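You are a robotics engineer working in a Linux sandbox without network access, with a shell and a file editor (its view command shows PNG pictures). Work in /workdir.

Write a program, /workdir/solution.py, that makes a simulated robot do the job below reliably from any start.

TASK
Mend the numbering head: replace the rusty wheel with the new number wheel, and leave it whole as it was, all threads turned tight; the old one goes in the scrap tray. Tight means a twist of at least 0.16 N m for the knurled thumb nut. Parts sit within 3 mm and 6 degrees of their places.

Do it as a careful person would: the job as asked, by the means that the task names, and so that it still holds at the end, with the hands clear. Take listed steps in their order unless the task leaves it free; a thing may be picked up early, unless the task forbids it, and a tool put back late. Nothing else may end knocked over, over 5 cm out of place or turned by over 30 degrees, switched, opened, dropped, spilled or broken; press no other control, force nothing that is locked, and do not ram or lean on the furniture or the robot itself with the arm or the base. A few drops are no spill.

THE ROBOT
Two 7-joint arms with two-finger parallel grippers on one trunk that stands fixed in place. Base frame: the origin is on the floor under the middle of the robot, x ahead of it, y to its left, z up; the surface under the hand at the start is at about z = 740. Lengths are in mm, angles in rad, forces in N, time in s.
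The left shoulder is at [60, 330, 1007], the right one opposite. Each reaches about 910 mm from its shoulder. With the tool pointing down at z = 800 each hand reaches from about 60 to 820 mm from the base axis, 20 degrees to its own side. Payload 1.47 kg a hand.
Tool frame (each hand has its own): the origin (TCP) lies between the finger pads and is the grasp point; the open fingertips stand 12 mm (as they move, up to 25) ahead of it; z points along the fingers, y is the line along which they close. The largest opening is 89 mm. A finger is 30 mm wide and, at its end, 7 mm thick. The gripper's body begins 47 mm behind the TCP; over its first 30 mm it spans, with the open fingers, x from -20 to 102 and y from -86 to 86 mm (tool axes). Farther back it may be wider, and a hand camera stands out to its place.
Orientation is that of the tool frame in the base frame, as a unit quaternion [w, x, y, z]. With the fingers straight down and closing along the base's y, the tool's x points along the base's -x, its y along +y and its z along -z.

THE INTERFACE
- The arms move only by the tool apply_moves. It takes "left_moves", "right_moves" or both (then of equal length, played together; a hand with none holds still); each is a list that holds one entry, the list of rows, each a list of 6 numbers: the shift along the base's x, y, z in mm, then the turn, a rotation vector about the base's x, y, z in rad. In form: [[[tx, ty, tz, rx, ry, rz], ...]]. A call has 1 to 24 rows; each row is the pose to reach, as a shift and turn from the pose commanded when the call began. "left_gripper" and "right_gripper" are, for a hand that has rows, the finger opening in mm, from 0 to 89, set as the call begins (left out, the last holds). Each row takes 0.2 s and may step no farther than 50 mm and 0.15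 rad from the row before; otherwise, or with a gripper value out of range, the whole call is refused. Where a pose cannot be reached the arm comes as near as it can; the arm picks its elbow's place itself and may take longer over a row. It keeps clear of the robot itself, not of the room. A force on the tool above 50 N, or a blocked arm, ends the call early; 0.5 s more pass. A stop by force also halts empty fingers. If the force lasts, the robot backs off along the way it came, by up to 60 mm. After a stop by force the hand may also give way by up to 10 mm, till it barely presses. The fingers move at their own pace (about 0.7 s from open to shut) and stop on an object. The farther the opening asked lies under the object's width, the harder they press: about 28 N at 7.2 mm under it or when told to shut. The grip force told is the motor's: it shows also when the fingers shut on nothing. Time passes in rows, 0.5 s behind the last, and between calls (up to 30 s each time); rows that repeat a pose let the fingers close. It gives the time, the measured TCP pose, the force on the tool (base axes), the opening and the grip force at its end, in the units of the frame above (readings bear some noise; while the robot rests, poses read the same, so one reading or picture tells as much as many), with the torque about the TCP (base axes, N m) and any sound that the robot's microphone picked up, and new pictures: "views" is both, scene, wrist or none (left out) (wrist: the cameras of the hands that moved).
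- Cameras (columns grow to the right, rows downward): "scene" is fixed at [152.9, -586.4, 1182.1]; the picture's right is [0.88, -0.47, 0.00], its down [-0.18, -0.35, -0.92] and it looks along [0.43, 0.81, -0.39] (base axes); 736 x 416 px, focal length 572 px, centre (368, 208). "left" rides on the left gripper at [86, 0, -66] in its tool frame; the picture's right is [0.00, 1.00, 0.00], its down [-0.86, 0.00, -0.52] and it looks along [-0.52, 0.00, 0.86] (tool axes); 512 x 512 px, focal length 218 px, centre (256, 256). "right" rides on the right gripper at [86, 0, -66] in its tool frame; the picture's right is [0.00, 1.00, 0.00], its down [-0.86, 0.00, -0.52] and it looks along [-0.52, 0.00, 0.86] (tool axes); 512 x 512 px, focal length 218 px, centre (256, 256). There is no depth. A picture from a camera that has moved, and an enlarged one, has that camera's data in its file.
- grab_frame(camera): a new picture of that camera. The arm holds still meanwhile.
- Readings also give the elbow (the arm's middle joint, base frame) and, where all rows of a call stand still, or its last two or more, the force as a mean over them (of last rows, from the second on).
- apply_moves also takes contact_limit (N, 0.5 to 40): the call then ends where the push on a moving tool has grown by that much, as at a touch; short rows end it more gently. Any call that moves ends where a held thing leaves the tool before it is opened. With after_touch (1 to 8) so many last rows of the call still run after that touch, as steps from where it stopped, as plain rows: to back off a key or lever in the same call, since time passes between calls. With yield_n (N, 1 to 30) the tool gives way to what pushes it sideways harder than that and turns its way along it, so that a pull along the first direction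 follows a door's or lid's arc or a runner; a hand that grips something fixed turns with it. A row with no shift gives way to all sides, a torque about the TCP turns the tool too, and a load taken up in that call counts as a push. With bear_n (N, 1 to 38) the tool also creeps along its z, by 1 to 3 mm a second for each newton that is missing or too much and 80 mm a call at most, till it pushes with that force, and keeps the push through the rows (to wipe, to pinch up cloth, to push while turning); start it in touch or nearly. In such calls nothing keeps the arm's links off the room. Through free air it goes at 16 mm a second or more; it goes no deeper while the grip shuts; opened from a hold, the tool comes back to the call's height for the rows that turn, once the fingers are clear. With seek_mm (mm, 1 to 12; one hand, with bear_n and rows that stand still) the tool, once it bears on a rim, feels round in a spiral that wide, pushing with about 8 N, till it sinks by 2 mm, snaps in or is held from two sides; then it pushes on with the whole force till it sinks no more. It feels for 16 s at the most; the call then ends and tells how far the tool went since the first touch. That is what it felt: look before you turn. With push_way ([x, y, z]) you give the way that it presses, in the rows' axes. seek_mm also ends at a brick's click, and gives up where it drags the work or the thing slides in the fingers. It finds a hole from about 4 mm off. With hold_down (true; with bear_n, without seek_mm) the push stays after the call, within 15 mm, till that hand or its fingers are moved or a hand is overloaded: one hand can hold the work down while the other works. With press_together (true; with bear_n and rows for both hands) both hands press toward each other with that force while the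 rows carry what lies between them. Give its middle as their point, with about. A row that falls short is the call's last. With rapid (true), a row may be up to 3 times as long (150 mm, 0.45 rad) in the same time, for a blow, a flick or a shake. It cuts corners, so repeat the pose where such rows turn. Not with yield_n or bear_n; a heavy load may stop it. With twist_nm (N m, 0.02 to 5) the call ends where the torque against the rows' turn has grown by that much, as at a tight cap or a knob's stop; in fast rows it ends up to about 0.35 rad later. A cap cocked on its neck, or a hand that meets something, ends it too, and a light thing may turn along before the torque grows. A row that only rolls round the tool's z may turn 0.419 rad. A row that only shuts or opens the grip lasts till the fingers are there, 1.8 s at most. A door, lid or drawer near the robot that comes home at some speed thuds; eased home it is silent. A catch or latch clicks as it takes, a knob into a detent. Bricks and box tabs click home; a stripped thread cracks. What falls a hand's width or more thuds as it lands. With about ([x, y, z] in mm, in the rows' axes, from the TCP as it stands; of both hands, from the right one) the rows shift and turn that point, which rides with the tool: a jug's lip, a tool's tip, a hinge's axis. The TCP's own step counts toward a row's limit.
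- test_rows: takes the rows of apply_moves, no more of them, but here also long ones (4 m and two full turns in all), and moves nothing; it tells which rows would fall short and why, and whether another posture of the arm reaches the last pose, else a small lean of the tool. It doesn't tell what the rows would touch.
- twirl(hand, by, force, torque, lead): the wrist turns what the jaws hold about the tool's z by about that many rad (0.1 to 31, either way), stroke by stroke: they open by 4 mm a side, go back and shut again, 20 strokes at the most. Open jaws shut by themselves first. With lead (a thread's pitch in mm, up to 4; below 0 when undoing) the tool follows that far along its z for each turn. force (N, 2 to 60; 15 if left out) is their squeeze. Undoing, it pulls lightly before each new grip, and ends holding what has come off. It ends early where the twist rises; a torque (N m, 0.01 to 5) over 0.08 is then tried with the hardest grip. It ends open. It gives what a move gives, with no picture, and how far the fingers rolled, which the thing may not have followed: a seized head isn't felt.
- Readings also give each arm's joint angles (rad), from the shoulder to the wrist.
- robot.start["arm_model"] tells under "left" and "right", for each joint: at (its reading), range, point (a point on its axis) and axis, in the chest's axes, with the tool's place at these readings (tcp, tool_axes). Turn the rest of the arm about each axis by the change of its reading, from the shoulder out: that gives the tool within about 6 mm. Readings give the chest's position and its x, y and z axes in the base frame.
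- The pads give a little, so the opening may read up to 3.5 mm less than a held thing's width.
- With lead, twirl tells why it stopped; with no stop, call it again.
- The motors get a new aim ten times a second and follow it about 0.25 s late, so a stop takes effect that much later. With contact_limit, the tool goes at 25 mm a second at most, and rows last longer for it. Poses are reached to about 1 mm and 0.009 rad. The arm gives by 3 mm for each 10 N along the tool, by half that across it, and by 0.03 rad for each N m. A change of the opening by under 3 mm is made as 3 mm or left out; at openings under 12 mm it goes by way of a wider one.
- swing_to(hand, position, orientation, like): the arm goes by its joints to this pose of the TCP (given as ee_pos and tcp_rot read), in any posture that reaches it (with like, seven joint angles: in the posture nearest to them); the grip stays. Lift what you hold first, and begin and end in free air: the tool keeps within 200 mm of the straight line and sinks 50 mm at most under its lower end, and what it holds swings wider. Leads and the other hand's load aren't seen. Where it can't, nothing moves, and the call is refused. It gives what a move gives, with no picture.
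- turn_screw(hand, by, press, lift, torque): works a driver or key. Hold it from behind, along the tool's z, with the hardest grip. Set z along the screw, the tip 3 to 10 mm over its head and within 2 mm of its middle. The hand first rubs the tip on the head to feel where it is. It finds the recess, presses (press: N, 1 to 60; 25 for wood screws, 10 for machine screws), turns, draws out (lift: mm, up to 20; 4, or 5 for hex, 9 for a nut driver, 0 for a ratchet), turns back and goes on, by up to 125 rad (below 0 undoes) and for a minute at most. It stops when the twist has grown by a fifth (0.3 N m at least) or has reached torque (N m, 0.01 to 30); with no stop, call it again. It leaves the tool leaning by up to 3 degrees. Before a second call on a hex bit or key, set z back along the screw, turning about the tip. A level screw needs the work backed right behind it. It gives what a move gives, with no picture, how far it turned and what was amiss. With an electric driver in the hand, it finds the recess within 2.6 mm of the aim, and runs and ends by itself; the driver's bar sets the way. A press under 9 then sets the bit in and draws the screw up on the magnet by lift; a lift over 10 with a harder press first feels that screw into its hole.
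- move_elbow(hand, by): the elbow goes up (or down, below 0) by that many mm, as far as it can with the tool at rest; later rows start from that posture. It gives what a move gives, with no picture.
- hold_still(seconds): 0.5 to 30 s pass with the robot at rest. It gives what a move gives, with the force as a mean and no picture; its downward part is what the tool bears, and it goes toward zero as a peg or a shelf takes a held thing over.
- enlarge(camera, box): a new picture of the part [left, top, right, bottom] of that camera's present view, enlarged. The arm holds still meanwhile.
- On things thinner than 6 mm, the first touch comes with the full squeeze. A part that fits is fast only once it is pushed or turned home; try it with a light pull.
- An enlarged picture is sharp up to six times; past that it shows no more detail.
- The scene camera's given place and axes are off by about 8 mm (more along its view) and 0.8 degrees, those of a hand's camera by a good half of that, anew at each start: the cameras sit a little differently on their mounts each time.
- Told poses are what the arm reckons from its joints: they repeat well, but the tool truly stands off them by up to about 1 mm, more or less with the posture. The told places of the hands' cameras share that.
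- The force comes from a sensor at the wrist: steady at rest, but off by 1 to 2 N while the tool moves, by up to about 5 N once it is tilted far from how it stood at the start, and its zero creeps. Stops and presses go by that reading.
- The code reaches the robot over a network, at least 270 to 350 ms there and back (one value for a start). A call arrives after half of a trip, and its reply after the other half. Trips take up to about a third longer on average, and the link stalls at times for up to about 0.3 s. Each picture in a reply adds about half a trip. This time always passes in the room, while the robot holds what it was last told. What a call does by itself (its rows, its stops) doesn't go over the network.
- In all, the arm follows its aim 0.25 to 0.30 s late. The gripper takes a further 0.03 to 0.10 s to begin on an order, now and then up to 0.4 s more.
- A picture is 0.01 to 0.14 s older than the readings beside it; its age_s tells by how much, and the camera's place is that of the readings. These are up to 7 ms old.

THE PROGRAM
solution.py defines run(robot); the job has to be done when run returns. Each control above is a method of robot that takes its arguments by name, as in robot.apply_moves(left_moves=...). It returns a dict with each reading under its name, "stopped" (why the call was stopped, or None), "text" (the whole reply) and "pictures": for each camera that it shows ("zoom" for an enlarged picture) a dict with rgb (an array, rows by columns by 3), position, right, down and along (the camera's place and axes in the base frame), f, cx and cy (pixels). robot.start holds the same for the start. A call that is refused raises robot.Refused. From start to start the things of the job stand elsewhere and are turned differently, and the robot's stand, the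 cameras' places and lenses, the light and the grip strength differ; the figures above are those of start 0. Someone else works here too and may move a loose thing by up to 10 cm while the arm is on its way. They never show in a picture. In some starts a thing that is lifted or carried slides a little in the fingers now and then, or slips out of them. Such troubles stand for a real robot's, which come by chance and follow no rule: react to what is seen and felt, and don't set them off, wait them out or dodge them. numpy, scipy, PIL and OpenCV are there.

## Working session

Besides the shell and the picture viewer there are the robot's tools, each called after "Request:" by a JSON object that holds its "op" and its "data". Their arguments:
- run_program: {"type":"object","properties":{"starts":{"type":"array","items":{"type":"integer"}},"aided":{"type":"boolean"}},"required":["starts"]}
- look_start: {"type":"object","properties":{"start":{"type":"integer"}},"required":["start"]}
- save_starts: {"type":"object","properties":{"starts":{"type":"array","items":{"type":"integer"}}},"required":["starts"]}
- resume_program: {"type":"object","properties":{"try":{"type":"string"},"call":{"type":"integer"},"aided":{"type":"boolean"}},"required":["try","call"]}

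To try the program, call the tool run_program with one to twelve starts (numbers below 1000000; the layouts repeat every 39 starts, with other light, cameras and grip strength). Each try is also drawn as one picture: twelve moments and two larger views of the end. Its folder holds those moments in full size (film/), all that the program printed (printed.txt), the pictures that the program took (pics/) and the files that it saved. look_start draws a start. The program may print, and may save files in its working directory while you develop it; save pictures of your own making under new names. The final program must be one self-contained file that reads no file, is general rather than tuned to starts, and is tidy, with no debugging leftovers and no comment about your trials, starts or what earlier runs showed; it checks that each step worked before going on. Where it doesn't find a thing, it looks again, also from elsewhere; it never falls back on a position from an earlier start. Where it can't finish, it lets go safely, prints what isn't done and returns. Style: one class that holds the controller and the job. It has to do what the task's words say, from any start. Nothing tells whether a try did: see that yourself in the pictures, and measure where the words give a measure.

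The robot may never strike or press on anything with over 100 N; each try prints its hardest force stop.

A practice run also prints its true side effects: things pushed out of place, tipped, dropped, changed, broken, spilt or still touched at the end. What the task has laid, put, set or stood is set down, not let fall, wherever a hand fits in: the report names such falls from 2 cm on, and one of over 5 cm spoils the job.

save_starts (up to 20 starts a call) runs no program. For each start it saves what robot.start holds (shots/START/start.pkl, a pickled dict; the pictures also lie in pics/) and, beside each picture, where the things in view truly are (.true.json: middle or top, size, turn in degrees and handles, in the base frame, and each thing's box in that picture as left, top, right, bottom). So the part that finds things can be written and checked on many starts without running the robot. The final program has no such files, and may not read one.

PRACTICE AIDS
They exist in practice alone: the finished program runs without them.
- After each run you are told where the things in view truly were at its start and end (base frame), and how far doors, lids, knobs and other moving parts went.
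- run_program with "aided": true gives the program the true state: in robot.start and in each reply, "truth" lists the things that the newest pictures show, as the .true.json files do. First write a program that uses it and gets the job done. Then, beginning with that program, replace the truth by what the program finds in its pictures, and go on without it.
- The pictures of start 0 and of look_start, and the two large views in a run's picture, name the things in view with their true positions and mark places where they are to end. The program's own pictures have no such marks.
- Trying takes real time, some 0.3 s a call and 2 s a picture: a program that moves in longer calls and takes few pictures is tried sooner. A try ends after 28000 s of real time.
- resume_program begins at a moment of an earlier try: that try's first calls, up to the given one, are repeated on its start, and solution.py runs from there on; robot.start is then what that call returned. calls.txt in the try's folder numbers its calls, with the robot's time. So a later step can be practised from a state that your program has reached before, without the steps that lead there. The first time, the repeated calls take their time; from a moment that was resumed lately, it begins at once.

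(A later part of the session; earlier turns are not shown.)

```bash
cd /workdir && sed -n 420,900p src/job.py; cat src/dev.py; cat tools/build.py
```

```text
            return False
        for hand, shift in zip(self.hands, (answer[:3], answer[3:6])):
            hand.fix = pose(shift) @ turns.get(hand.name, np.eye(4))
        self.head.pose = pose((*answer[6:], self.table))
        return True

    def feel_height(self):
        """Touches the nut's top with shut fingers, which tells the height of all else."""
        hand = self.worker
        touch = pose(carry(self.head.pose, (NUT_TOP + FINGERTIP) * UP), yaw_of(hand.aim))
        self.travel(hand, touch, 0)
        self.wait(hand, rows=4)
        for _ in range(3):
            self.go(hand, raised(touch, -15), contact_limit=5)
            self.go(hand, raised(hand.aim, -1.5))
            if self.force(hand)[2] > 2.5:
                error = self.where(hand)[2, 3] - touch[2, 3]
                self.table += error
                for thing in self.things:
                    thing.pose = raised(thing.pose, error)
                for each in self.hands:
                    each.fix = pose(error * each.mount[2, :3]) @ each.fix
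                self.rise(hand)
                return
        raise RuntimeError("the nut can't be felt where it is seen")

    def list_parts(self):
        """The parts that have to come off, from the nut down to the rusty wheel."""
        hand = self.worker
        angle, z = np.meshgrid(np.linspace(-0.5, 0.5, 9), np.linspace(3, 8, 4))
        rim = np.dstack([-21 * np.cos(angle), 21 * np.sin(angle), z])
        seats = STACK_FOOT + WHEEL_HEIGHT * np.arange(WHEELS)[::-1]
        for back in (0, 30, 60):
            self.travel(hand, self.head.pose @ pose((-back, 0, 0)), 56)
            view = self.look(hand, carry(self.head.pose, 65 * UP), 55)
            rust = [RUSTY.colour(*tints(view, carry(self.head.pose, rim + seat * UP), 0.5)[:2]).mean()
                    for seat in seats]
            if max(rust) > 0.15:
                break
        else:
            raise RuntimeError("no rusty wheel is to be seen in the head")
        rusty = int(np.argmax(rust))
        self.new.seat = seats[rusty]
        parts = [self.make_thing("thumb nut", NUT, NUT_FOOT),
                 self.make_thing("end plate", PLATE, PLATE_FOOT),
                 *(self.make_thing("number wheel", WHEEL, seat) for seat in seats[:rusty]),
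                 self.make_thing("rusty wheel", RUSTY, seats[rusty])]
        for part in parts:
            part.pose = raised(self.head.pose, part.seat)
        self.things += parts
        return parts

    # ------------------------------------------------------------ room to work in

    def solids(self, but=None):
        """What stands on the table, as (pose, box, whether it is round)."""
        return [(self.head.pose, (-24, 48, 24, NUT_TOP), False)] + [
            (thing.pose, thing.kind.box, thing.kind.round) for thing in self.things
            if thing is not but and not thing.on_shaft]

    def heights(self, but):
        """A map of how high things stand; what isn't known as bare table counts as tall."""
        heights = np.where(self.bare, 0, 400).astype(np.float32)
        for at, box, is_round in self.solids(but):
            covered = outside(box, carry(inv(at), self.ground), is_round) < 0
            if box is TRAY.box:
                covered &= outside(box, carry(inv(at), self.ground)) > -5
            heights = np.maximum(heights, covered * np.float32(at[2, 3] - self.table + box[3]))
        return heights

    def best_pose(self, part, choices):
        """Of some (hand, pose, cost), the hand and pose that cost least, counting what is near."""
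        heights = self.heights(part)
        maps = [(weight, cv2.dilate(heights, cv2.getStructuringElement(cv2.MORPH_ELLIPSE, (k, k))))
                for weight, k in ((5, 3), (0.5, 9))]
        points = hand_points(part.kind.width + 15)

        def cost(choice):
            hand, at, extra = choice
            placed = carry(at, points)
            cells = np.rint((placed[:, :2] - self.ground[0, 0, :2]) / self.cell).astype(int)
            row, column = np.clip(cells, 0, np.array(heights.shape) - 1).T
            clearance = np.maximum(placed[:, 2] - self.table - 3, 1)
            crowding = sum(weight * (tall[row, column] > clearance).sum() for weight, tall in maps)
            return extra + crowding + self.strain(hand, at) + 0.4 * abs(self.wrist_turn(hand, at))

        best = min(choices, key=cost)
        return best[0], best[1], cost(best)

    def free_spot(self, part, hands, avoid):
        """A place on the bare table, near the head, where these hands can get at a part."""
        def distance_to(mask):
            return cv2.distanceTransform(np.uint8(~mask), cv2.DIST_L2, 5) * self.cell

        def away(point):
            return norm(self.ground[..., :2] - point[:2], axis=2)

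        heights = self.heights(part)
        lacks = [125 - distance_to(heights > 60), 4 * (80 - distance_to(heights > 0)),
                 380 - self.ground[..., 0]]
        lacks += [4 * (70 - away(at[:3, 3])) for at in avoid]
        for hand in hands:
            lacks += [3 * (away(hand.shoulder) - 610), 340 - away(hand.shoulder),
                      3 * (-130 - hand.side * self.ground[..., 1])]
        lacks += [0.2 * (220 - away(twin.pose[:3, 3])) for twin in self.things
                  if twin is not part and twin.kind is part.kind and not twin.on_shaft]
        cost = np.maximum(lacks, 0).sum(axis=0) + 0.1 * away(self.head.pose[:3, 3])
        return level(pose(self.ground[np.unravel_index(cost.argmin(), cost.shape)]), self.table)

    # ------------------------------------------------------------ taking and setting down

    @staticmethod
    def grasps(part, leans=(0,)):
        """The hand poses that hold a part by two parallel faces."""
        if part.kind is PLATE:
            holds = product((15, 6), (0, math.pi))
        else:
            holds = product([0], (np.arange(10) + 0.5) * DIGIT_ANGLE)
        return [level(part.pose, part.pose[2, 3]) @ pose((x, 0, 4 + 8 * abs(lean)), yaw)
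                @ pose(tilt=(0, lean, 0)) @ pose((part.kind.grip_height - 4) * UP)
                for (x, yaw), lean in product(holds, leans)]

    @staticmethod
    def fits_head(part, grip):
        """Whether a part held like this can go on the shaft, with the fingers clear of the post."""
        square = part.kind is NUT or abs(yaw_of(grip)) < 0.6 * DIGIT_ANGLE
        return square and norm(tilt_of(grip)) < 0.06 and abs(grip[0, 3]) < part.kind.box[1] / 2

    def choose_grasp(self, part, wanted):
        """A hand and a grasp for a loose part; one that needs a second grasp later costs more."""
        choices = []
        for hand, at in product(self.hands, self.grasps(part, (0, -0.2, 0.2, -0.4, 0.4, -0.6))):
            grip, lean = inv(at) @ part.pose, norm(tilt_of(at))
            any_turn = part.kind is RUSTY or not part.oriented
            direct = hand is wanted and lean < 0.1 and (any_turn or self.fits_head(part, grip))
            off_middle = part.kind is PLATE and apart(at, part.pose) < 10
            choices.append((hand, at, 10 * (not direct) + 40 * lean + 3 * off_middle))
        hand, at, cost = self.best_pose(part, choices)
        if cost == math.inf:
            raise RuntimeError(f"the {part.name} is out of reach")
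        return hand, at

    def grip(self, hand, part, grasp):
        """Goes down over a part, shuts the fingers and checks that they hold it."""
        if self.lower(hand, grasp) > 2.5:
            raise InterruptedError(f"the fingers met something over the {part.name}")
        self.wait(hand, 0)
        if self.opening(hand) > part.kind.width + 3:
            self.wait(hand, rows=3)
        if abs(self.opening(hand) - part.kind.width) > 3.5:
            self.wait(hand, part.kind.width + 15)
            raise InterruptedError(f"the fingers missed the {part.name}")
        self.hold(hand, part)

    def hold(self, hand, part):
        hand.part, hand.grip = part, inv(self.where(hand)) @ part.pose
        hand.grip[1, 3] = 0

    def pick_up(self, part, wanted):
        """Takes a loose part, after a last look from just above it."""
        opening = part.kind.width + 15
        part.pose = level(part.pose, self.ground_under(part.pose))
        hand, grasp = self.choose_grasp(part, wanted)
        self.travel(hand, level(grasp, grasp[2, 3]), 70)
        self.search(part, hand)
        for _ in range(5):
            hand, grasp = self.choose_grasp(part, wanted)
            hover = raised(grasp, 20)
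            off = row_between(hand.aim, hover)
            if norm(off[:3]) < 8 and norm(off[3:]) < 0.15:
                self.go(hand, hover)
                self.grip(hand, part, grasp)
                self.rise(hand)
                return hand
            self.travel(hand, hover, opening)
            if self.lower(hand, hover, 10) > 5:
                raise InterruptedError(f"the hand met something on its way to the {part.name}")
            view = self.look_at(hand, part.kind, part.pose, 14)
            found = recognise(view, part.kind, part.pose, 15, ON_TABLE, 0.72)
            if found is None:
                raise InterruptedError(f"the {part.name} is no longer where it was seen")
            self.note(part, found)
            self.read(part, view)
            part.pose = level(part.pose, self.ground_under(found))
        raise InterruptedError(f"no grasp suits the {part.name}")

    def draw_off(self, hand):
        """Lifts the held part off the shaft, giving way where it binds."""
        part = hand.part
        for _ in range(4):
            if self.go(hand, raised(hand.aim, max(SHAFT_TIP + 5 - self.height(part), 1)),
                       contact_limit=12):
                part.on_shaft = False
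                self.rise(hand)
                return
            self.go(hand, pose(GIVE * self.force(hand)) @ hand.aim)
        self.let_go(hand, part.kind.width + 15)
        raise InterruptedError(f"the {part.name} sticks on the shaft")

    def take(self, part, wanted):
        """Gets a part into a hand, from wherever it is."""
        for hand in self.hands:
            if hand.part is part:
                return hand
        if not (part.on_shaft and self.see_on_shaft(part)):
            return self.pick_up(part, wanted)
        hand = self.worker
        if part.kind is NUT:
            self.unscrew(hand, part)
        else:
            clear = [at for at in self.grasps(part)
                     if abs(yaw_of(inv(self.head.pose) @ at)) < 0.6 * DIGIT_ANGLE]
            grasp = min(clear, key=lambda at: self.strain(hand, raised(at, 20))
                        + 0.4 * abs(self.wrist_turn(hand, at)) - 0.2 * apart(at, part.pose))
            self.travel(hand, grasp, part.kind.width + 15)
            self.go(hand, at_height(grasp, self.table + SHAFT_TIP + 28))
            self.grip(hand, part, grasp)
        self.draw_off(hand)
        return hand

    def set_down(self, hand, at):
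        """Lowers the held part, from a hand pose, till it stands; False if it met something."""
        part = hand.part
        self.travel(hand, at)
        self.go(hand, raised(at, 32), step=30)
        if not 1 < self.lower(hand, raised(at, -6), 6) < 11:
            self.rise(hand)
            return False
        self.let_go(hand, part.kind.width + 12)
        part.pose = level(part.pose, self.ground_under(part.pose))
        self.rise(hand)
        return True

    def park(self, hand, wanted=None):
        """Sets the held part on a free spot that the hand which needs it next reaches too."""
        part, tried = hand.part, []
        for _ in range(3):
            self.see_held(hand)
            spot = self.free_spot(part, (hand, wanted or self.worker), tried)
            turned = self.with_wrist(hand, spot, np.clip(self.wrist(hand, hand.aim), -2.6, 2.6))
            if self.set_down(hand, turned @ pose(yaw=yaw_of(hand.grip)) @ inv(hand.grip)):
                return True
            tried.append(spot)
        raise RuntimeError(f"there is no room for the {part.name}")

    def tray_pose(self, part, hands):
        """A hand and a pose that set a wheel in the tray, and the cost of that."""
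        places = [self.tray.pose @ pose((x, y, TRAY_FLOOR + part.kind.grip_height), yaw)
                  for x, y in product((-20, -10, 0, 10, 20), (-12, 0, 12))
                  for yaw in np.arange(12) * math.tau / 12]
        return self.best_pose(part, [
            (hand, at @ pose(tilt=(0, lean, 0)),
             10 * (hand is not self.worker) + 0.1 * apart(at, self.tray.pose) - 60 * lean)
            for hand, at, lean in product(hands, places, (0, -0.2, -0.4))])

    def in_tray(self, part):
        return outside(TRAY.box, (inv(self.tray.pose) @ part.pose)[:3, 3]) < -15

    def scrap(self, hand):
        """Sets the held wheel down in the tray, or within reach of the hand that can."""
        part = hand.part
        for _ in range(4):
            wanted, at, cost = self.tray_pose(part, self.hands)
            if cost == math.inf:
                raise RuntimeError("the scrap tray is out of reach")
            if wanted is not hand:
                _, at, own = self.tray_pose(part, [hand])
                if hand is self.worker or own > cost + 20:
                    self.park(hand, wanted)
                    return False
            before = self.tray.pose
            self.travel(hand, raised(at, TRAVEL_HEIGHT))
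            self.search(self.tray, hand)
            if apart(self.tray.pose, before) > 12:
                continue
            self.see_held(hand)
            at = self.tray_pose(part, [hand])[1]
            lowest = carry(at @ hand.grip, ring_edge(21, 0, 10)[:, :3])[:, 2].min()
            if self.set_down(hand, raised(at, self.table + TRAY_FLOOR - lowest)):
                self.search(self.tray, hand)
                self.search(part, hand)
                return self.in_tray(part)
        return False

    # ------------------------------------------------------------ putting parts on the shaft

    def jiggle(self, hand):
        """Bears down lightly while the part circles a little, so that it finds its way on."""
        angle = np.arange(1, 17) * math.tau / 8
        radius = 1.3 * np.minimum(1, 1.6 * np.sin(angle / 4))
        self.play(hand, np.c_[radius * np.cos(angle), radius * np.sin(angle), np.zeros((16, 4))],
                  bear_n=7)

    def slide_on(self, hand, seated):
        """Pushes the held part down the shaft to its seat."""
        part = hand.part
        for attempt in range(5):
            self.go(hand, at_height(hand.aim, seated[2, 3] - 4), contact_limit=7)
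            if self.height(part) < part.seat + (1.5 if attempt == 0 else 3.5):
                return
            if attempt in (1, 3) and self.height(part) > SHAFT_TIP - 3:
                self.play(hand, np.zeros((4, 6)), bear_n=8, seek_mm=3)
            else:
                self.jiggle(hand)
        self.draw_off(hand)
        raise InterruptedError(f"the {part.name} doesn't go down the shaft")

    def mount(self, hand):
        """Puts the held part in its place in the head; True once it is seen to sit right."""
        part = hand.part
        seen = hand is self.worker and self.see_held(hand)
        if not (seen and part.oriented and self.fits_head(part, hand.grip)):
            self.park(hand)
            return False

        def seated():
            seat = raised(self.head.pose, part.seat)
            if part.kind is NUT:
                seat = self.stroke_start(hand, part.seat, -1) @ pose(
                    -NUT.grip_height * UP, yaw_of(hand.grip))
            return seat @ inv(hand.grip)

        self.travel(hand, seated())
        self.see_head(hand)
        if not (self.see_held(hand) and self.fits_head(part, hand.grip)):
            return False
        self.go(hand, raised(seated(), SHAFT_TIP + 5 - part.seat))
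        part.on_shaft = True
        if part.kind is NUT:
            self.start_thread(hand, part)
            self.screw_down(hand, part)
        else:
            self.slide_on(hand, seated())
            self.let_go(hand, part.kind.width + 15)
        if not self.see_on_shaft(part):
            return False
        off = row_between(raised(self.head.pose, part.seat), part.pose)
        return abs(off[2]) < 1.5 and norm(off[3:5]) < 0.06 and (
            part.kind is NUT or abs(off[5]) < 0.055)

    # ------------------------------------------------------------ the nut

    def stroke_start(self, hand, foot, way):
        """The pose that grips the nut with room for a stroke; way is 1 to undo, -1 to tighten."""
        return self.with_wrist(hand, raised(self.head.pose, foot + NUT.grip_height),
                               -way * hand.side * STROKE / 2)

    def roll(self, hand, angle, lead=0.0, step=ROLL_STEP, opening=None, **options):
        """Rolls the hand about its axis, after its fingers have moved; False at a stop."""
        turns = np.linspace(0, angle, math.ceil(abs(angle) / step - 1e-6) + 1)
        axis = hand.aim[:3, 2]
        return self.play(hand, [[0, 0, lead * turn, *turn * axis] for turn in turns], opening,
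                         **options)

    def wind_back(self, hand, nut, way):
        """Lets the nut go and turns back for the next stroke."""
        hand.part = None
        start = self.stroke_start(hand, self.height(nut), way)
        self.roll(hand, self.wrist_turn(hand, start), opening=NUT.width + 11)
        if norm(row_between(hand.aim, start) * [1, 1, 1, 60, 60, 10]) > 0.7:
            self.go(hand, start)

    def is_loose(self, hand):
        """Pulls lightly at the gripped nut: True if it comes along."""
        before, z = self.force(hand)[2], self.where(hand)[2, 3]
        pull = 2.5 + GIVE[2] * before
        self.play(hand, [[0, 0, pull, 0, 0, 0]] * 2)
        if self.where(hand)[2, 3] > z + 1.5 and self.force(hand)[2] > -3:
            return True
        self.play(hand, [[0, 0, -2.5, 0, 0, 0]])
        return False

    def unscrew(self, hand, nut):
        """Turns the nut, stroke by stroke, till it is off its thread, and keeps hold of it."""
        start = self.stroke_start(hand, self.height(nut), 1)
        self.travel(hand, start, NUT.width + 15)
        self.grip(hand, nut, start)
        for stroke in range(16):
            self.roll(hand, STROKE, THREAD_LEAD)
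            if self.is_loose(hand):
                self.thread = self.thread or stroke * STROKE
                return
            self.wind_back(hand, nut, 1)
            self.wait(hand, 0)
            self.hold(hand, nut)
        raise RuntimeError("the nut doesn't come off")

    def start_thread(self, hand, nut):
        """Sets the nut on the shaft and turns it about its own axis till the thread has it."""
        self.go(hand, raised(hand.aim, nut.seat + 3 - self.height(nut)), contact_limit=6)
        if self.height(nut) > SHAFT_TIP - 3:
            self.jiggle(hand)
        for _ in range(2):
            axis = pose((hand.aim @ hand.grip)[:3, 3])
            rows = [row_between(hand.aim, axis @ pose(yaw=turn) @ inv(axis) @ hand.aim)
                    for turn in np.linspace(0, -STROKE / 2, 21)]
            if not self.play(hand, rows, bear_n=5, twist_nm=0.14):
                self.let_go(hand, NUT.width + 15)
                raise InterruptedError("the nut binds at the start of its thread")
        if self.is_loose(hand):
            self.draw_off(hand)
            raise InterruptedError("the nut hasn't found its thread")

    def screw_down(self, hand, nut):
        """Runs the nut down its thread, slowly toward the end, and tightens it."""
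        quick = 0.88 * self.thread - STROKE
        for _ in range(16):
            nut.pose = at_height(nut.pose, self.table + max(self.height(nut), nut.seat))
            self.wind_back(hand, nut, -1)
            self.wait(hand, 0)
            self.hold(hand, nut)
            left, free = STROKE, True
            while free and left > 0.1:
                angle, step = (min(left, quick), ROLL_STEP) if quick > 1 else (min(left, 1.38), 0.06)
                free = self.roll(hand, -angle, THREAD_LEAD, step, twist_nm=0.1)
                left, quick = left - angle, quick - angle
            if not free and self.tighten(hand, nut):
                return
        raise RuntimeError("the nut doesn't get tight")

    def tighten(self, hand, nut):
        """Grips the nut anew and twists it in small steps; True if it stood the twist."""
        hand.part = None
        self.roll(hand, 0.8 * (self.wrist(hand, hand.aim) * hand.side < 1.5), opening=NUT.width + 11)
        self.wait(hand, rows=4)
        idle, most = self.twist(hand), 0.0
        self.wait(hand, 0)
        self.hold(hand, nut)
        for _ in range(14):
            self.play(hand, [[0, 0, 0, 0, 0, -0.035]] * 4)
            most = max(most, self.twist(hand) - idle)
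            if most >= TWIST_AIM:
                break
        self.let_go(hand, NUT.width + 15)
        return most >= TWIST_TIGHT

    # ------------------------------------------------------------ the job

    def bring(self, part, deliver):
        """Takes a part and delivers it, again and again till that has worked."""
        trouble = f"the {part.name} doesn't end up in its place"
        for _ in range(12):
            try:
                wanted = self.tray_pose(part, self.hands)[0] if part.kind is RUSTY else self.worker
                if deliver(self.take(part, wanted)):
                    return
            except InterruptedError as setback:
                trouble = str(setback)
        raise RuntimeError(trouble)

    def mend(self):
        self.survey()
        self.calibrate()
        self.feel_height()
        *above, rusty = self.list_parts()
        stages = ([(part, self.park) for part in above], [(rusty, self.scrap)],
                  [(self.new, self.mount)], [(part, self.mount) for part in reversed(above)])
        for stage in stages:
            for part, deliver in stage:
                self.bring(part, deliver)
            self.to_do.pop(0)

    def withdraw(self, hand):
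        """Leaves what the hand holds on the shaft or on the table, and goes aside."""
        if hand.part and hand.part.on_shaft:
            self.let_go(hand, hand.part.kind.width + 15)
        elif hand.part:
            self.park(hand)
        self.rest(hand)

    def run(self):
        troubles = (RuntimeError, InterruptedError, self.robot.Refused)
        try:
            self.mend()
            print("The head is mended and its nut is tight; the rusty wheel is in the scrap tray.")
        except troubles as trouble:
            print(f"Stopped: {trouble}. Not done: {'; '.join(self.to_do)}.")
        for hand in self.hands:
            try:
                self.withdraw(hand)
            except troubles as trouble:


# ================= dev hooks =================
import time as _time, pickle as _pickle, os as _os, sys as _sys, traceback as _tb
_T0=_time.time(); _D=Record(log=None,n=0,me=None,Q=[],calls=0,faces=[],views=[],events=[])
np.set_printoptions(suppress=True,linewidth=250,precision=1)
def _sh(T):
    if T is None: return 'None'
    t=np.degrees(tilt_of(T)); return '[%.1f %.1f %.1f y%.1f t%.1f,%.1f]'%(*T[:3,3],math.degrees(yaw_of(T)),t[0],t[1])
def _log(*a): print(*a,file=_D.log)
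def _stack():
    return '>'.join(f.name for f in _tb.extract_stack() if hasattr(Mender,f.name) and f.name not in('run','mend','bring','play','go','look','travel','take'))
_fit0,_best0,_read0=fit,best_fit,read_wheel
def fit(*a):
    r=_fit0(*a); _D.Q.append(r[1]); return r
def best_fit(view,kind,guesses,slack,enough=.6):
    _D.Q=[]; r=_best0(view,kind,guesses,slack,enough); name=[k for k in('WHEEL','RUSTY','PLATE','NUT','STAND','HEAD') if globals()[k] is kind][0]
    _log(f'    FIT p{view.n} {name} q{max(_D.Q):.2f} n{len(_D.Q)} {_sh(r)}'); _D.views[view.n]['fits'].append((name,guesses,slack,r,max(_D.Q))); return r
def read_wheel(view,wheel):
    r=_read0(view,wheel); _log('    READ',None if r is None else round(yaw_of(inv(wheel)@r)/DIGIT_ANGLE),_sh(r)); _D.views[view.n]['read']=(wheel,r); return r
class _Spy:
    def __init__(s,r): s.r=r; s.start=r.start; s.Refused=r.Refused; s.last=None
    def __getattr__(s,k):
        def f(**kw):
            _D.calls+=1; s.last=getattr(s.r,k)(**kw); return s.last
        return f
class Dev(Mender):
    def play(s,hand,rows,opening=None,**o):
        try: return super().play(hand,rows,opening,**o)
        except InterruptedError as e: _log('  !!',e); raise
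        finally:
            r=s.reading; n=hand.name; st=r['stopped'] or ''
            ex=[l[:110] for l in r['text'].split('\n') if not l.startswith(('clock','left_','right_','chest','left j','right j','stopped','truth'))]
            st='CONTACT' if "row's line" in st else st[8:120]
            _log(f"{_D.calls} {r['clock']:.0f}s {n[0]} {_stack()} {_sh(s.where(hand))} aim{row_between(s.where(hand),hand.aim)[:3]} F{s.force(hand)} M{s.twist(hand)} o{s.opening(hand)} j{r[n+'_joint angles'][6]:.2f}",st,*ex)
    def look(s,hand,point=None,radius=None):
        v=super().look(hand,point,radius); v.n=len(_D.views); tr=s.robot.last.get('truth')
        cv2.imwrite(f'v{v.n:03d}.jpg',v.rgb[...,::-1].astype(np.uint8),[cv2.IMWRITE_JPEG_QUALITY,96,cv2.IMWRITE_JPEG_SAMPLING_FACTOR,cv2.IMWRITE_JPEG_SAMPLING_FACTOR_444])
        _D.views.append(dict(jpg=open(f'v{v.n:03d}.jpg','rb').read(),camera=v.camera,tint=v.tint,f=v.f,centre=v.centre,truth=tr,fits=[],stack=_stack(),hand=s.where(hand))); _os.remove(f'v{v.n:03d}.jpg')
        near=[(t['name'][:9],t['centre'],t['yaw'],t['tilt']) for t in tr or [] if point is not None and 'centre' in t and norm(np.array(t['centre'])-point)<14]
        _log(f'{_D.calls}   LOOK p{v.n} {hand.name[0]} {_stack()}',*near); return v
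    def take(s,part,wanted):
        _log('== TAKE',part.name,'real %.0f'%(_time.time()-_T0)); s.dump()
        try: return super().take(part,wanted)
        except InterruptedError as e: s.event(e); raise
    def event(s,e):
        if not getattr(e,'told',0): _log('== SETBACK',e); _D.events.append(f"{s.reading['clock']:.0f}s {e}")
        if isinstance(e,Exception): e.told=1
    def wrap(s,name,*a):
        try: r=getattr(super(),name)(*a); _log('==',name,r); return r
        except InterruptedError as e: s.event(e); raise
    def park(s,*a): return s.wrap('park',*a)
    def scrap(s,*a): return s.wrap('scrap',*a)
    def mount(s,*a): return s.wrap('mount',*a)
    def reconcile(s,shots):
        r=super().reconcile(shots); _log('== CAL',r,len(shots),s.worker.name,[_sh(h.fix) for h in s.hands],_sh(s.head.pose)); return r
    def feel_height(s): super().feel_height(); _log('== TABLE %.2f'%s.table)
    def dump(s): _pickle.dump(dict(views=_D.views,bare=s.bare),open('views.pkl','wb'))
def run(robot):
    _D.log=open('log.txt','w',buffering=1); m=Dev(_Spy(robot))
    try: m.run()
    except BaseException: _log(_tb.format_exc()); raise
    finally:
        m.dump(); _log('real %.0f'%(_time.time()-_T0))
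        if _D.events: print('; '.join(_D.events)[:400])
"""build.py dev|final [extra]: writes solution.py (and src/core.py, the final text)"""
import sys,os
R='/workdir/'
g=open(R+'src/glyphs.txt').read().split() if os.path.exists(R+'src/glyphs.txt') else ['00'*24]*10
core=open(R+'src/see.py').read().replace('@GLYPHS@',''.join(f'    "{x}",\n' for x in g))
if os.path.exists(R+'src/job.py'):
    head,job=open(R+'src/job.py').read().split('#SPLIT\n')
    core=core.replace('\n# The digits 0 to 9',head+'\n# The digits 0 to 9')+job
open(R+'src/core.py','w').write(core)
if len(sys.argv)>1:
    open(R+'solution.py','w').write(core+''.join(open(R+f'src/{x}.py').read() for x in sys.argv[1:] if x!='final'))
```

```bash
cd /workdir && sed -n 895,910p src/job.py; python3 tools/build.py dev && python3 -c "import solution; print('ok')"; ls runs | tail
```

```text
        except troubles as trouble:
            print(f"Stopped: {trouble}. Not done: {'; '.join(self.to_do)}.")
        for hand in self.hands:
            try:
                self.withdraw(hand)
            except troubles as trouble:
                print(f"The {hand.name} hand couldn't be cleared: {trouble}.")


def run(robot):
    Mender(robot).run()
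ok
005_start0
006_start0
006_start39
006_start78
007_start11
008_start0
008_start11
008_start28
008_start3
008_start6
```

Request:
{"op": "run_program", "data": {"starts": [11,3,28], "aided": true}}

```text
start 11: the program ran to its end; ended at 660 s after 327 calls; force stops 0; side effects: none; picture: runs/009_start11/film.png
truly, at the start (base frame, mm): numbering head stand middle [612.0, 427.0, 796.0], turned 1.0 degrees; number wheel middle [612.0, 419.0, 778.0], turned 1.0 degrees; number wheel middle [612.0, 419.0, 790.0], turned 1.0 degrees; number wheel middle [612.0, 419.0, 802.0], turned 1.0 degrees; new number wheel middle [560.0, 86.0, 746.0], turned 13.0 degrees; number wheel middle [612.0, 419.0, 826.0], turned 1.0 degrees; end plate middle [612.0, 434.0, 836.0], turned 1.0 degrees; knurled thumb nut middle [612.0, 419.0, 849.0], turned 1.0 degrees; rusty wheel middle [612.0, 419.0, 814.0], turned 1.0 degrees; scrap top [549.0, 636.0, 744.0], turned -76.0 degrees
truly, at the end (base frame, mm): numbering head stand middle [612.0, 427.0, 796.0], turned 1.0 degrees; number wheel middle [612.0, 419.0, 778.0], turned 1.0 degrees; number wheel middle [612.0, 419.0, 790.0], turned 1.0 degrees; number wheel middle [612.0, 419.0, 802.0], turned 1.0 degrees; new number wheel middle [613.0, 419.0, 814.0], turned 1.0 degrees; number wheel middle [613.0, 419.0, 826.0], turned 1.0 degrees; end plate middle [613.0, 434.0, 836.0], turned 0.0 degrees; knurled thumb nut middle [612.0, 419.0, 849.0], turned -42.0 degrees; rusty wheel middle [548.0, 638.0, 750.0], turned 94.0 degrees; scrap top [549.0, 636.0, 744.0], turned -76.0 degrees
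The head is mended and its nut is tight; the rusty wheel is in the scrap tray.
314s the new wheel doesn't go down the shaft; 408s the number wheel doesn't go down the shaft; 476s the end plate doesn't go down the shaft

start 3: the program ran to its end; ended at 502 s after 277 calls; force stops 0; side effects: none; picture: runs/009_start3/film.png
truly, at the start (base frame, mm): numbering head stand middle [574.0, -139.0, 796.0], turned -124.0 degrees; number wheel middle [567.0, -135.0, 778.0], turned -124.0 degrees; number wheel middle [567.0, -135.0, 790.0], turned -124.0 degrees; number wheel middle [567.0, -135.0, 802.0], turned -124.0 degrees; new number wheel middle [618.0, -388.0, 746.0], turned -147.0 degrees; number wheel middle [567.0, -135.0, 826.0], turned -124.0 degrees; end plate middle [580.0, -143.0, 836.0], turned -124.0 degrees; knurled thumb nut middle [567.0, -135.0, 849.0], turned -124.0 degrees; rusty wheel middle [567.0, -135.0, 814.0], turned -124.0 degrees; scrap top [635.0, 99.0, 744.0], turned -76.0 degrees; scrap tray middle [635.0, 99.0, 751.0], turned -76.0 degrees
truly, at the end (base frame, mm): numbering head stand middle [574.0, -139.0, 796.0], turned -124.0 degrees; number wheel middle [567.0, -135.0, 778.0], turned -124.0 degrees; number wheel middle [567.0, -135.0, 790.0], turned -124.0 degrees; number wheel middle [567.0, -135.0, 802.0], turned -124.0 degrees; new number wheel middle [568.0, -135.0, 814.0], turned -123.0 degrees; number wheel middle [567.0, -135.0, 826.0], turned -124.0 degrees; end plate middle [494.0, -269.0, 744.0], turned -134.0 degrees; knurled thumb nut middle [438.0, -56.0, 748.0], turned -36.0 degrees; rusty wheel middle [627.0, 96.0, 750.0], turned -57.0 degrees; scrap top [635.0, 99.0, 744.0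], turned -76.0 degrees
Stopped: the end plate is no longer where it was seen. Not done: put the head together and tighten the nut.
356s the end plate is no longer where it was seen; 368s the end plate is no longer where it was seen; 381s the end plate is no longer where it was seen; 394s the end plate is no longer where it was seen; 407s the end plate is no longer where it was seen; 420s the end plate is no longer where it was seen; 433s the end plate is no longer where it was seen; 446s the end plate is no longer where it wa

start 28: the program ran to its end; ended at 566 s after 305 calls; force stops 0; side effects: none; picture: runs/009_start28/film.png
truly, at the start (base frame, mm): numbering head stand middle [705.0, -51.0, 796.0], turned -117.0 degrees; number wheel middle [698.0, -48.0, 778.0], turned -117.0 degrees; number wheel middle [698.0, -48.0, 790.0], turned -117.0 degrees; number wheel middle [698.0, -48.0, 802.0], turned -117.0 degrees; new number wheel middle [650.0, -243.0, 746.0], turned -69.0 degrees; number wheel middle [698.0, -48.0, 826.0], turned -117.0 degrees; end plate middle [711.0, -55.0, 836.0], turned -117.0 degrees; knurled thumb nut middle [698.0, -48.0, 849.0], turned -117.0 degrees; rusty wheel middle [698.0, -48.0, 814.0], turned -117.0 degrees; scrap top [707.0, 127.0, 744.0], turned -99.0 degrees; scrap tray middle [707.0, 127.0, 751.0], turned -99.0 degrees
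truly, at the end (base frame, mm): numbering head stand middle [705.0, -51.0, 796.0], turned -117.0 degrees; number wheel middle [698.0, -48.0, 778.0], turned -117.0 degrees; number wheel middle [698.0, -48.0, 790.0], turned -117.0 degrees; number wheel middle [698.0, -48.0, 802.0], turned -117.0 degrees; new number wheel middle [698.0, -48.0, 814.0], turned -117.0 degrees; number wheel middle [698.0, -48.0, 826.0], turned -117.0 degrees; end plate middle [560.0, -90.0, 744.0], turned -114.0 degrees; knurled thumb nut middle [559.0, 12.0, 748.0], turned -38.0 degrees; rusty wheel middle [708.0, 128.0, 750.0], turned -124.0 degrees; scrap top [707.0, 127.0, 744.0], turned -99.0 degrees
Stopped: the end plate is no longer where it was seen. Not done: put the head together and tighten the nut.
241s the rusty wheel is no longer where it was seen; 394s the number wheel doesn't go down the shaft; 420s the end plate is no longer where it was seen; 433s the end plate is no longer where it was seen; 445s the end plate is no longer where it was seen; 458s the end plate is no longer where it was seen; 470s the end plate is no longer where it was seen; 483s the end plate is no longer where it wa
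```

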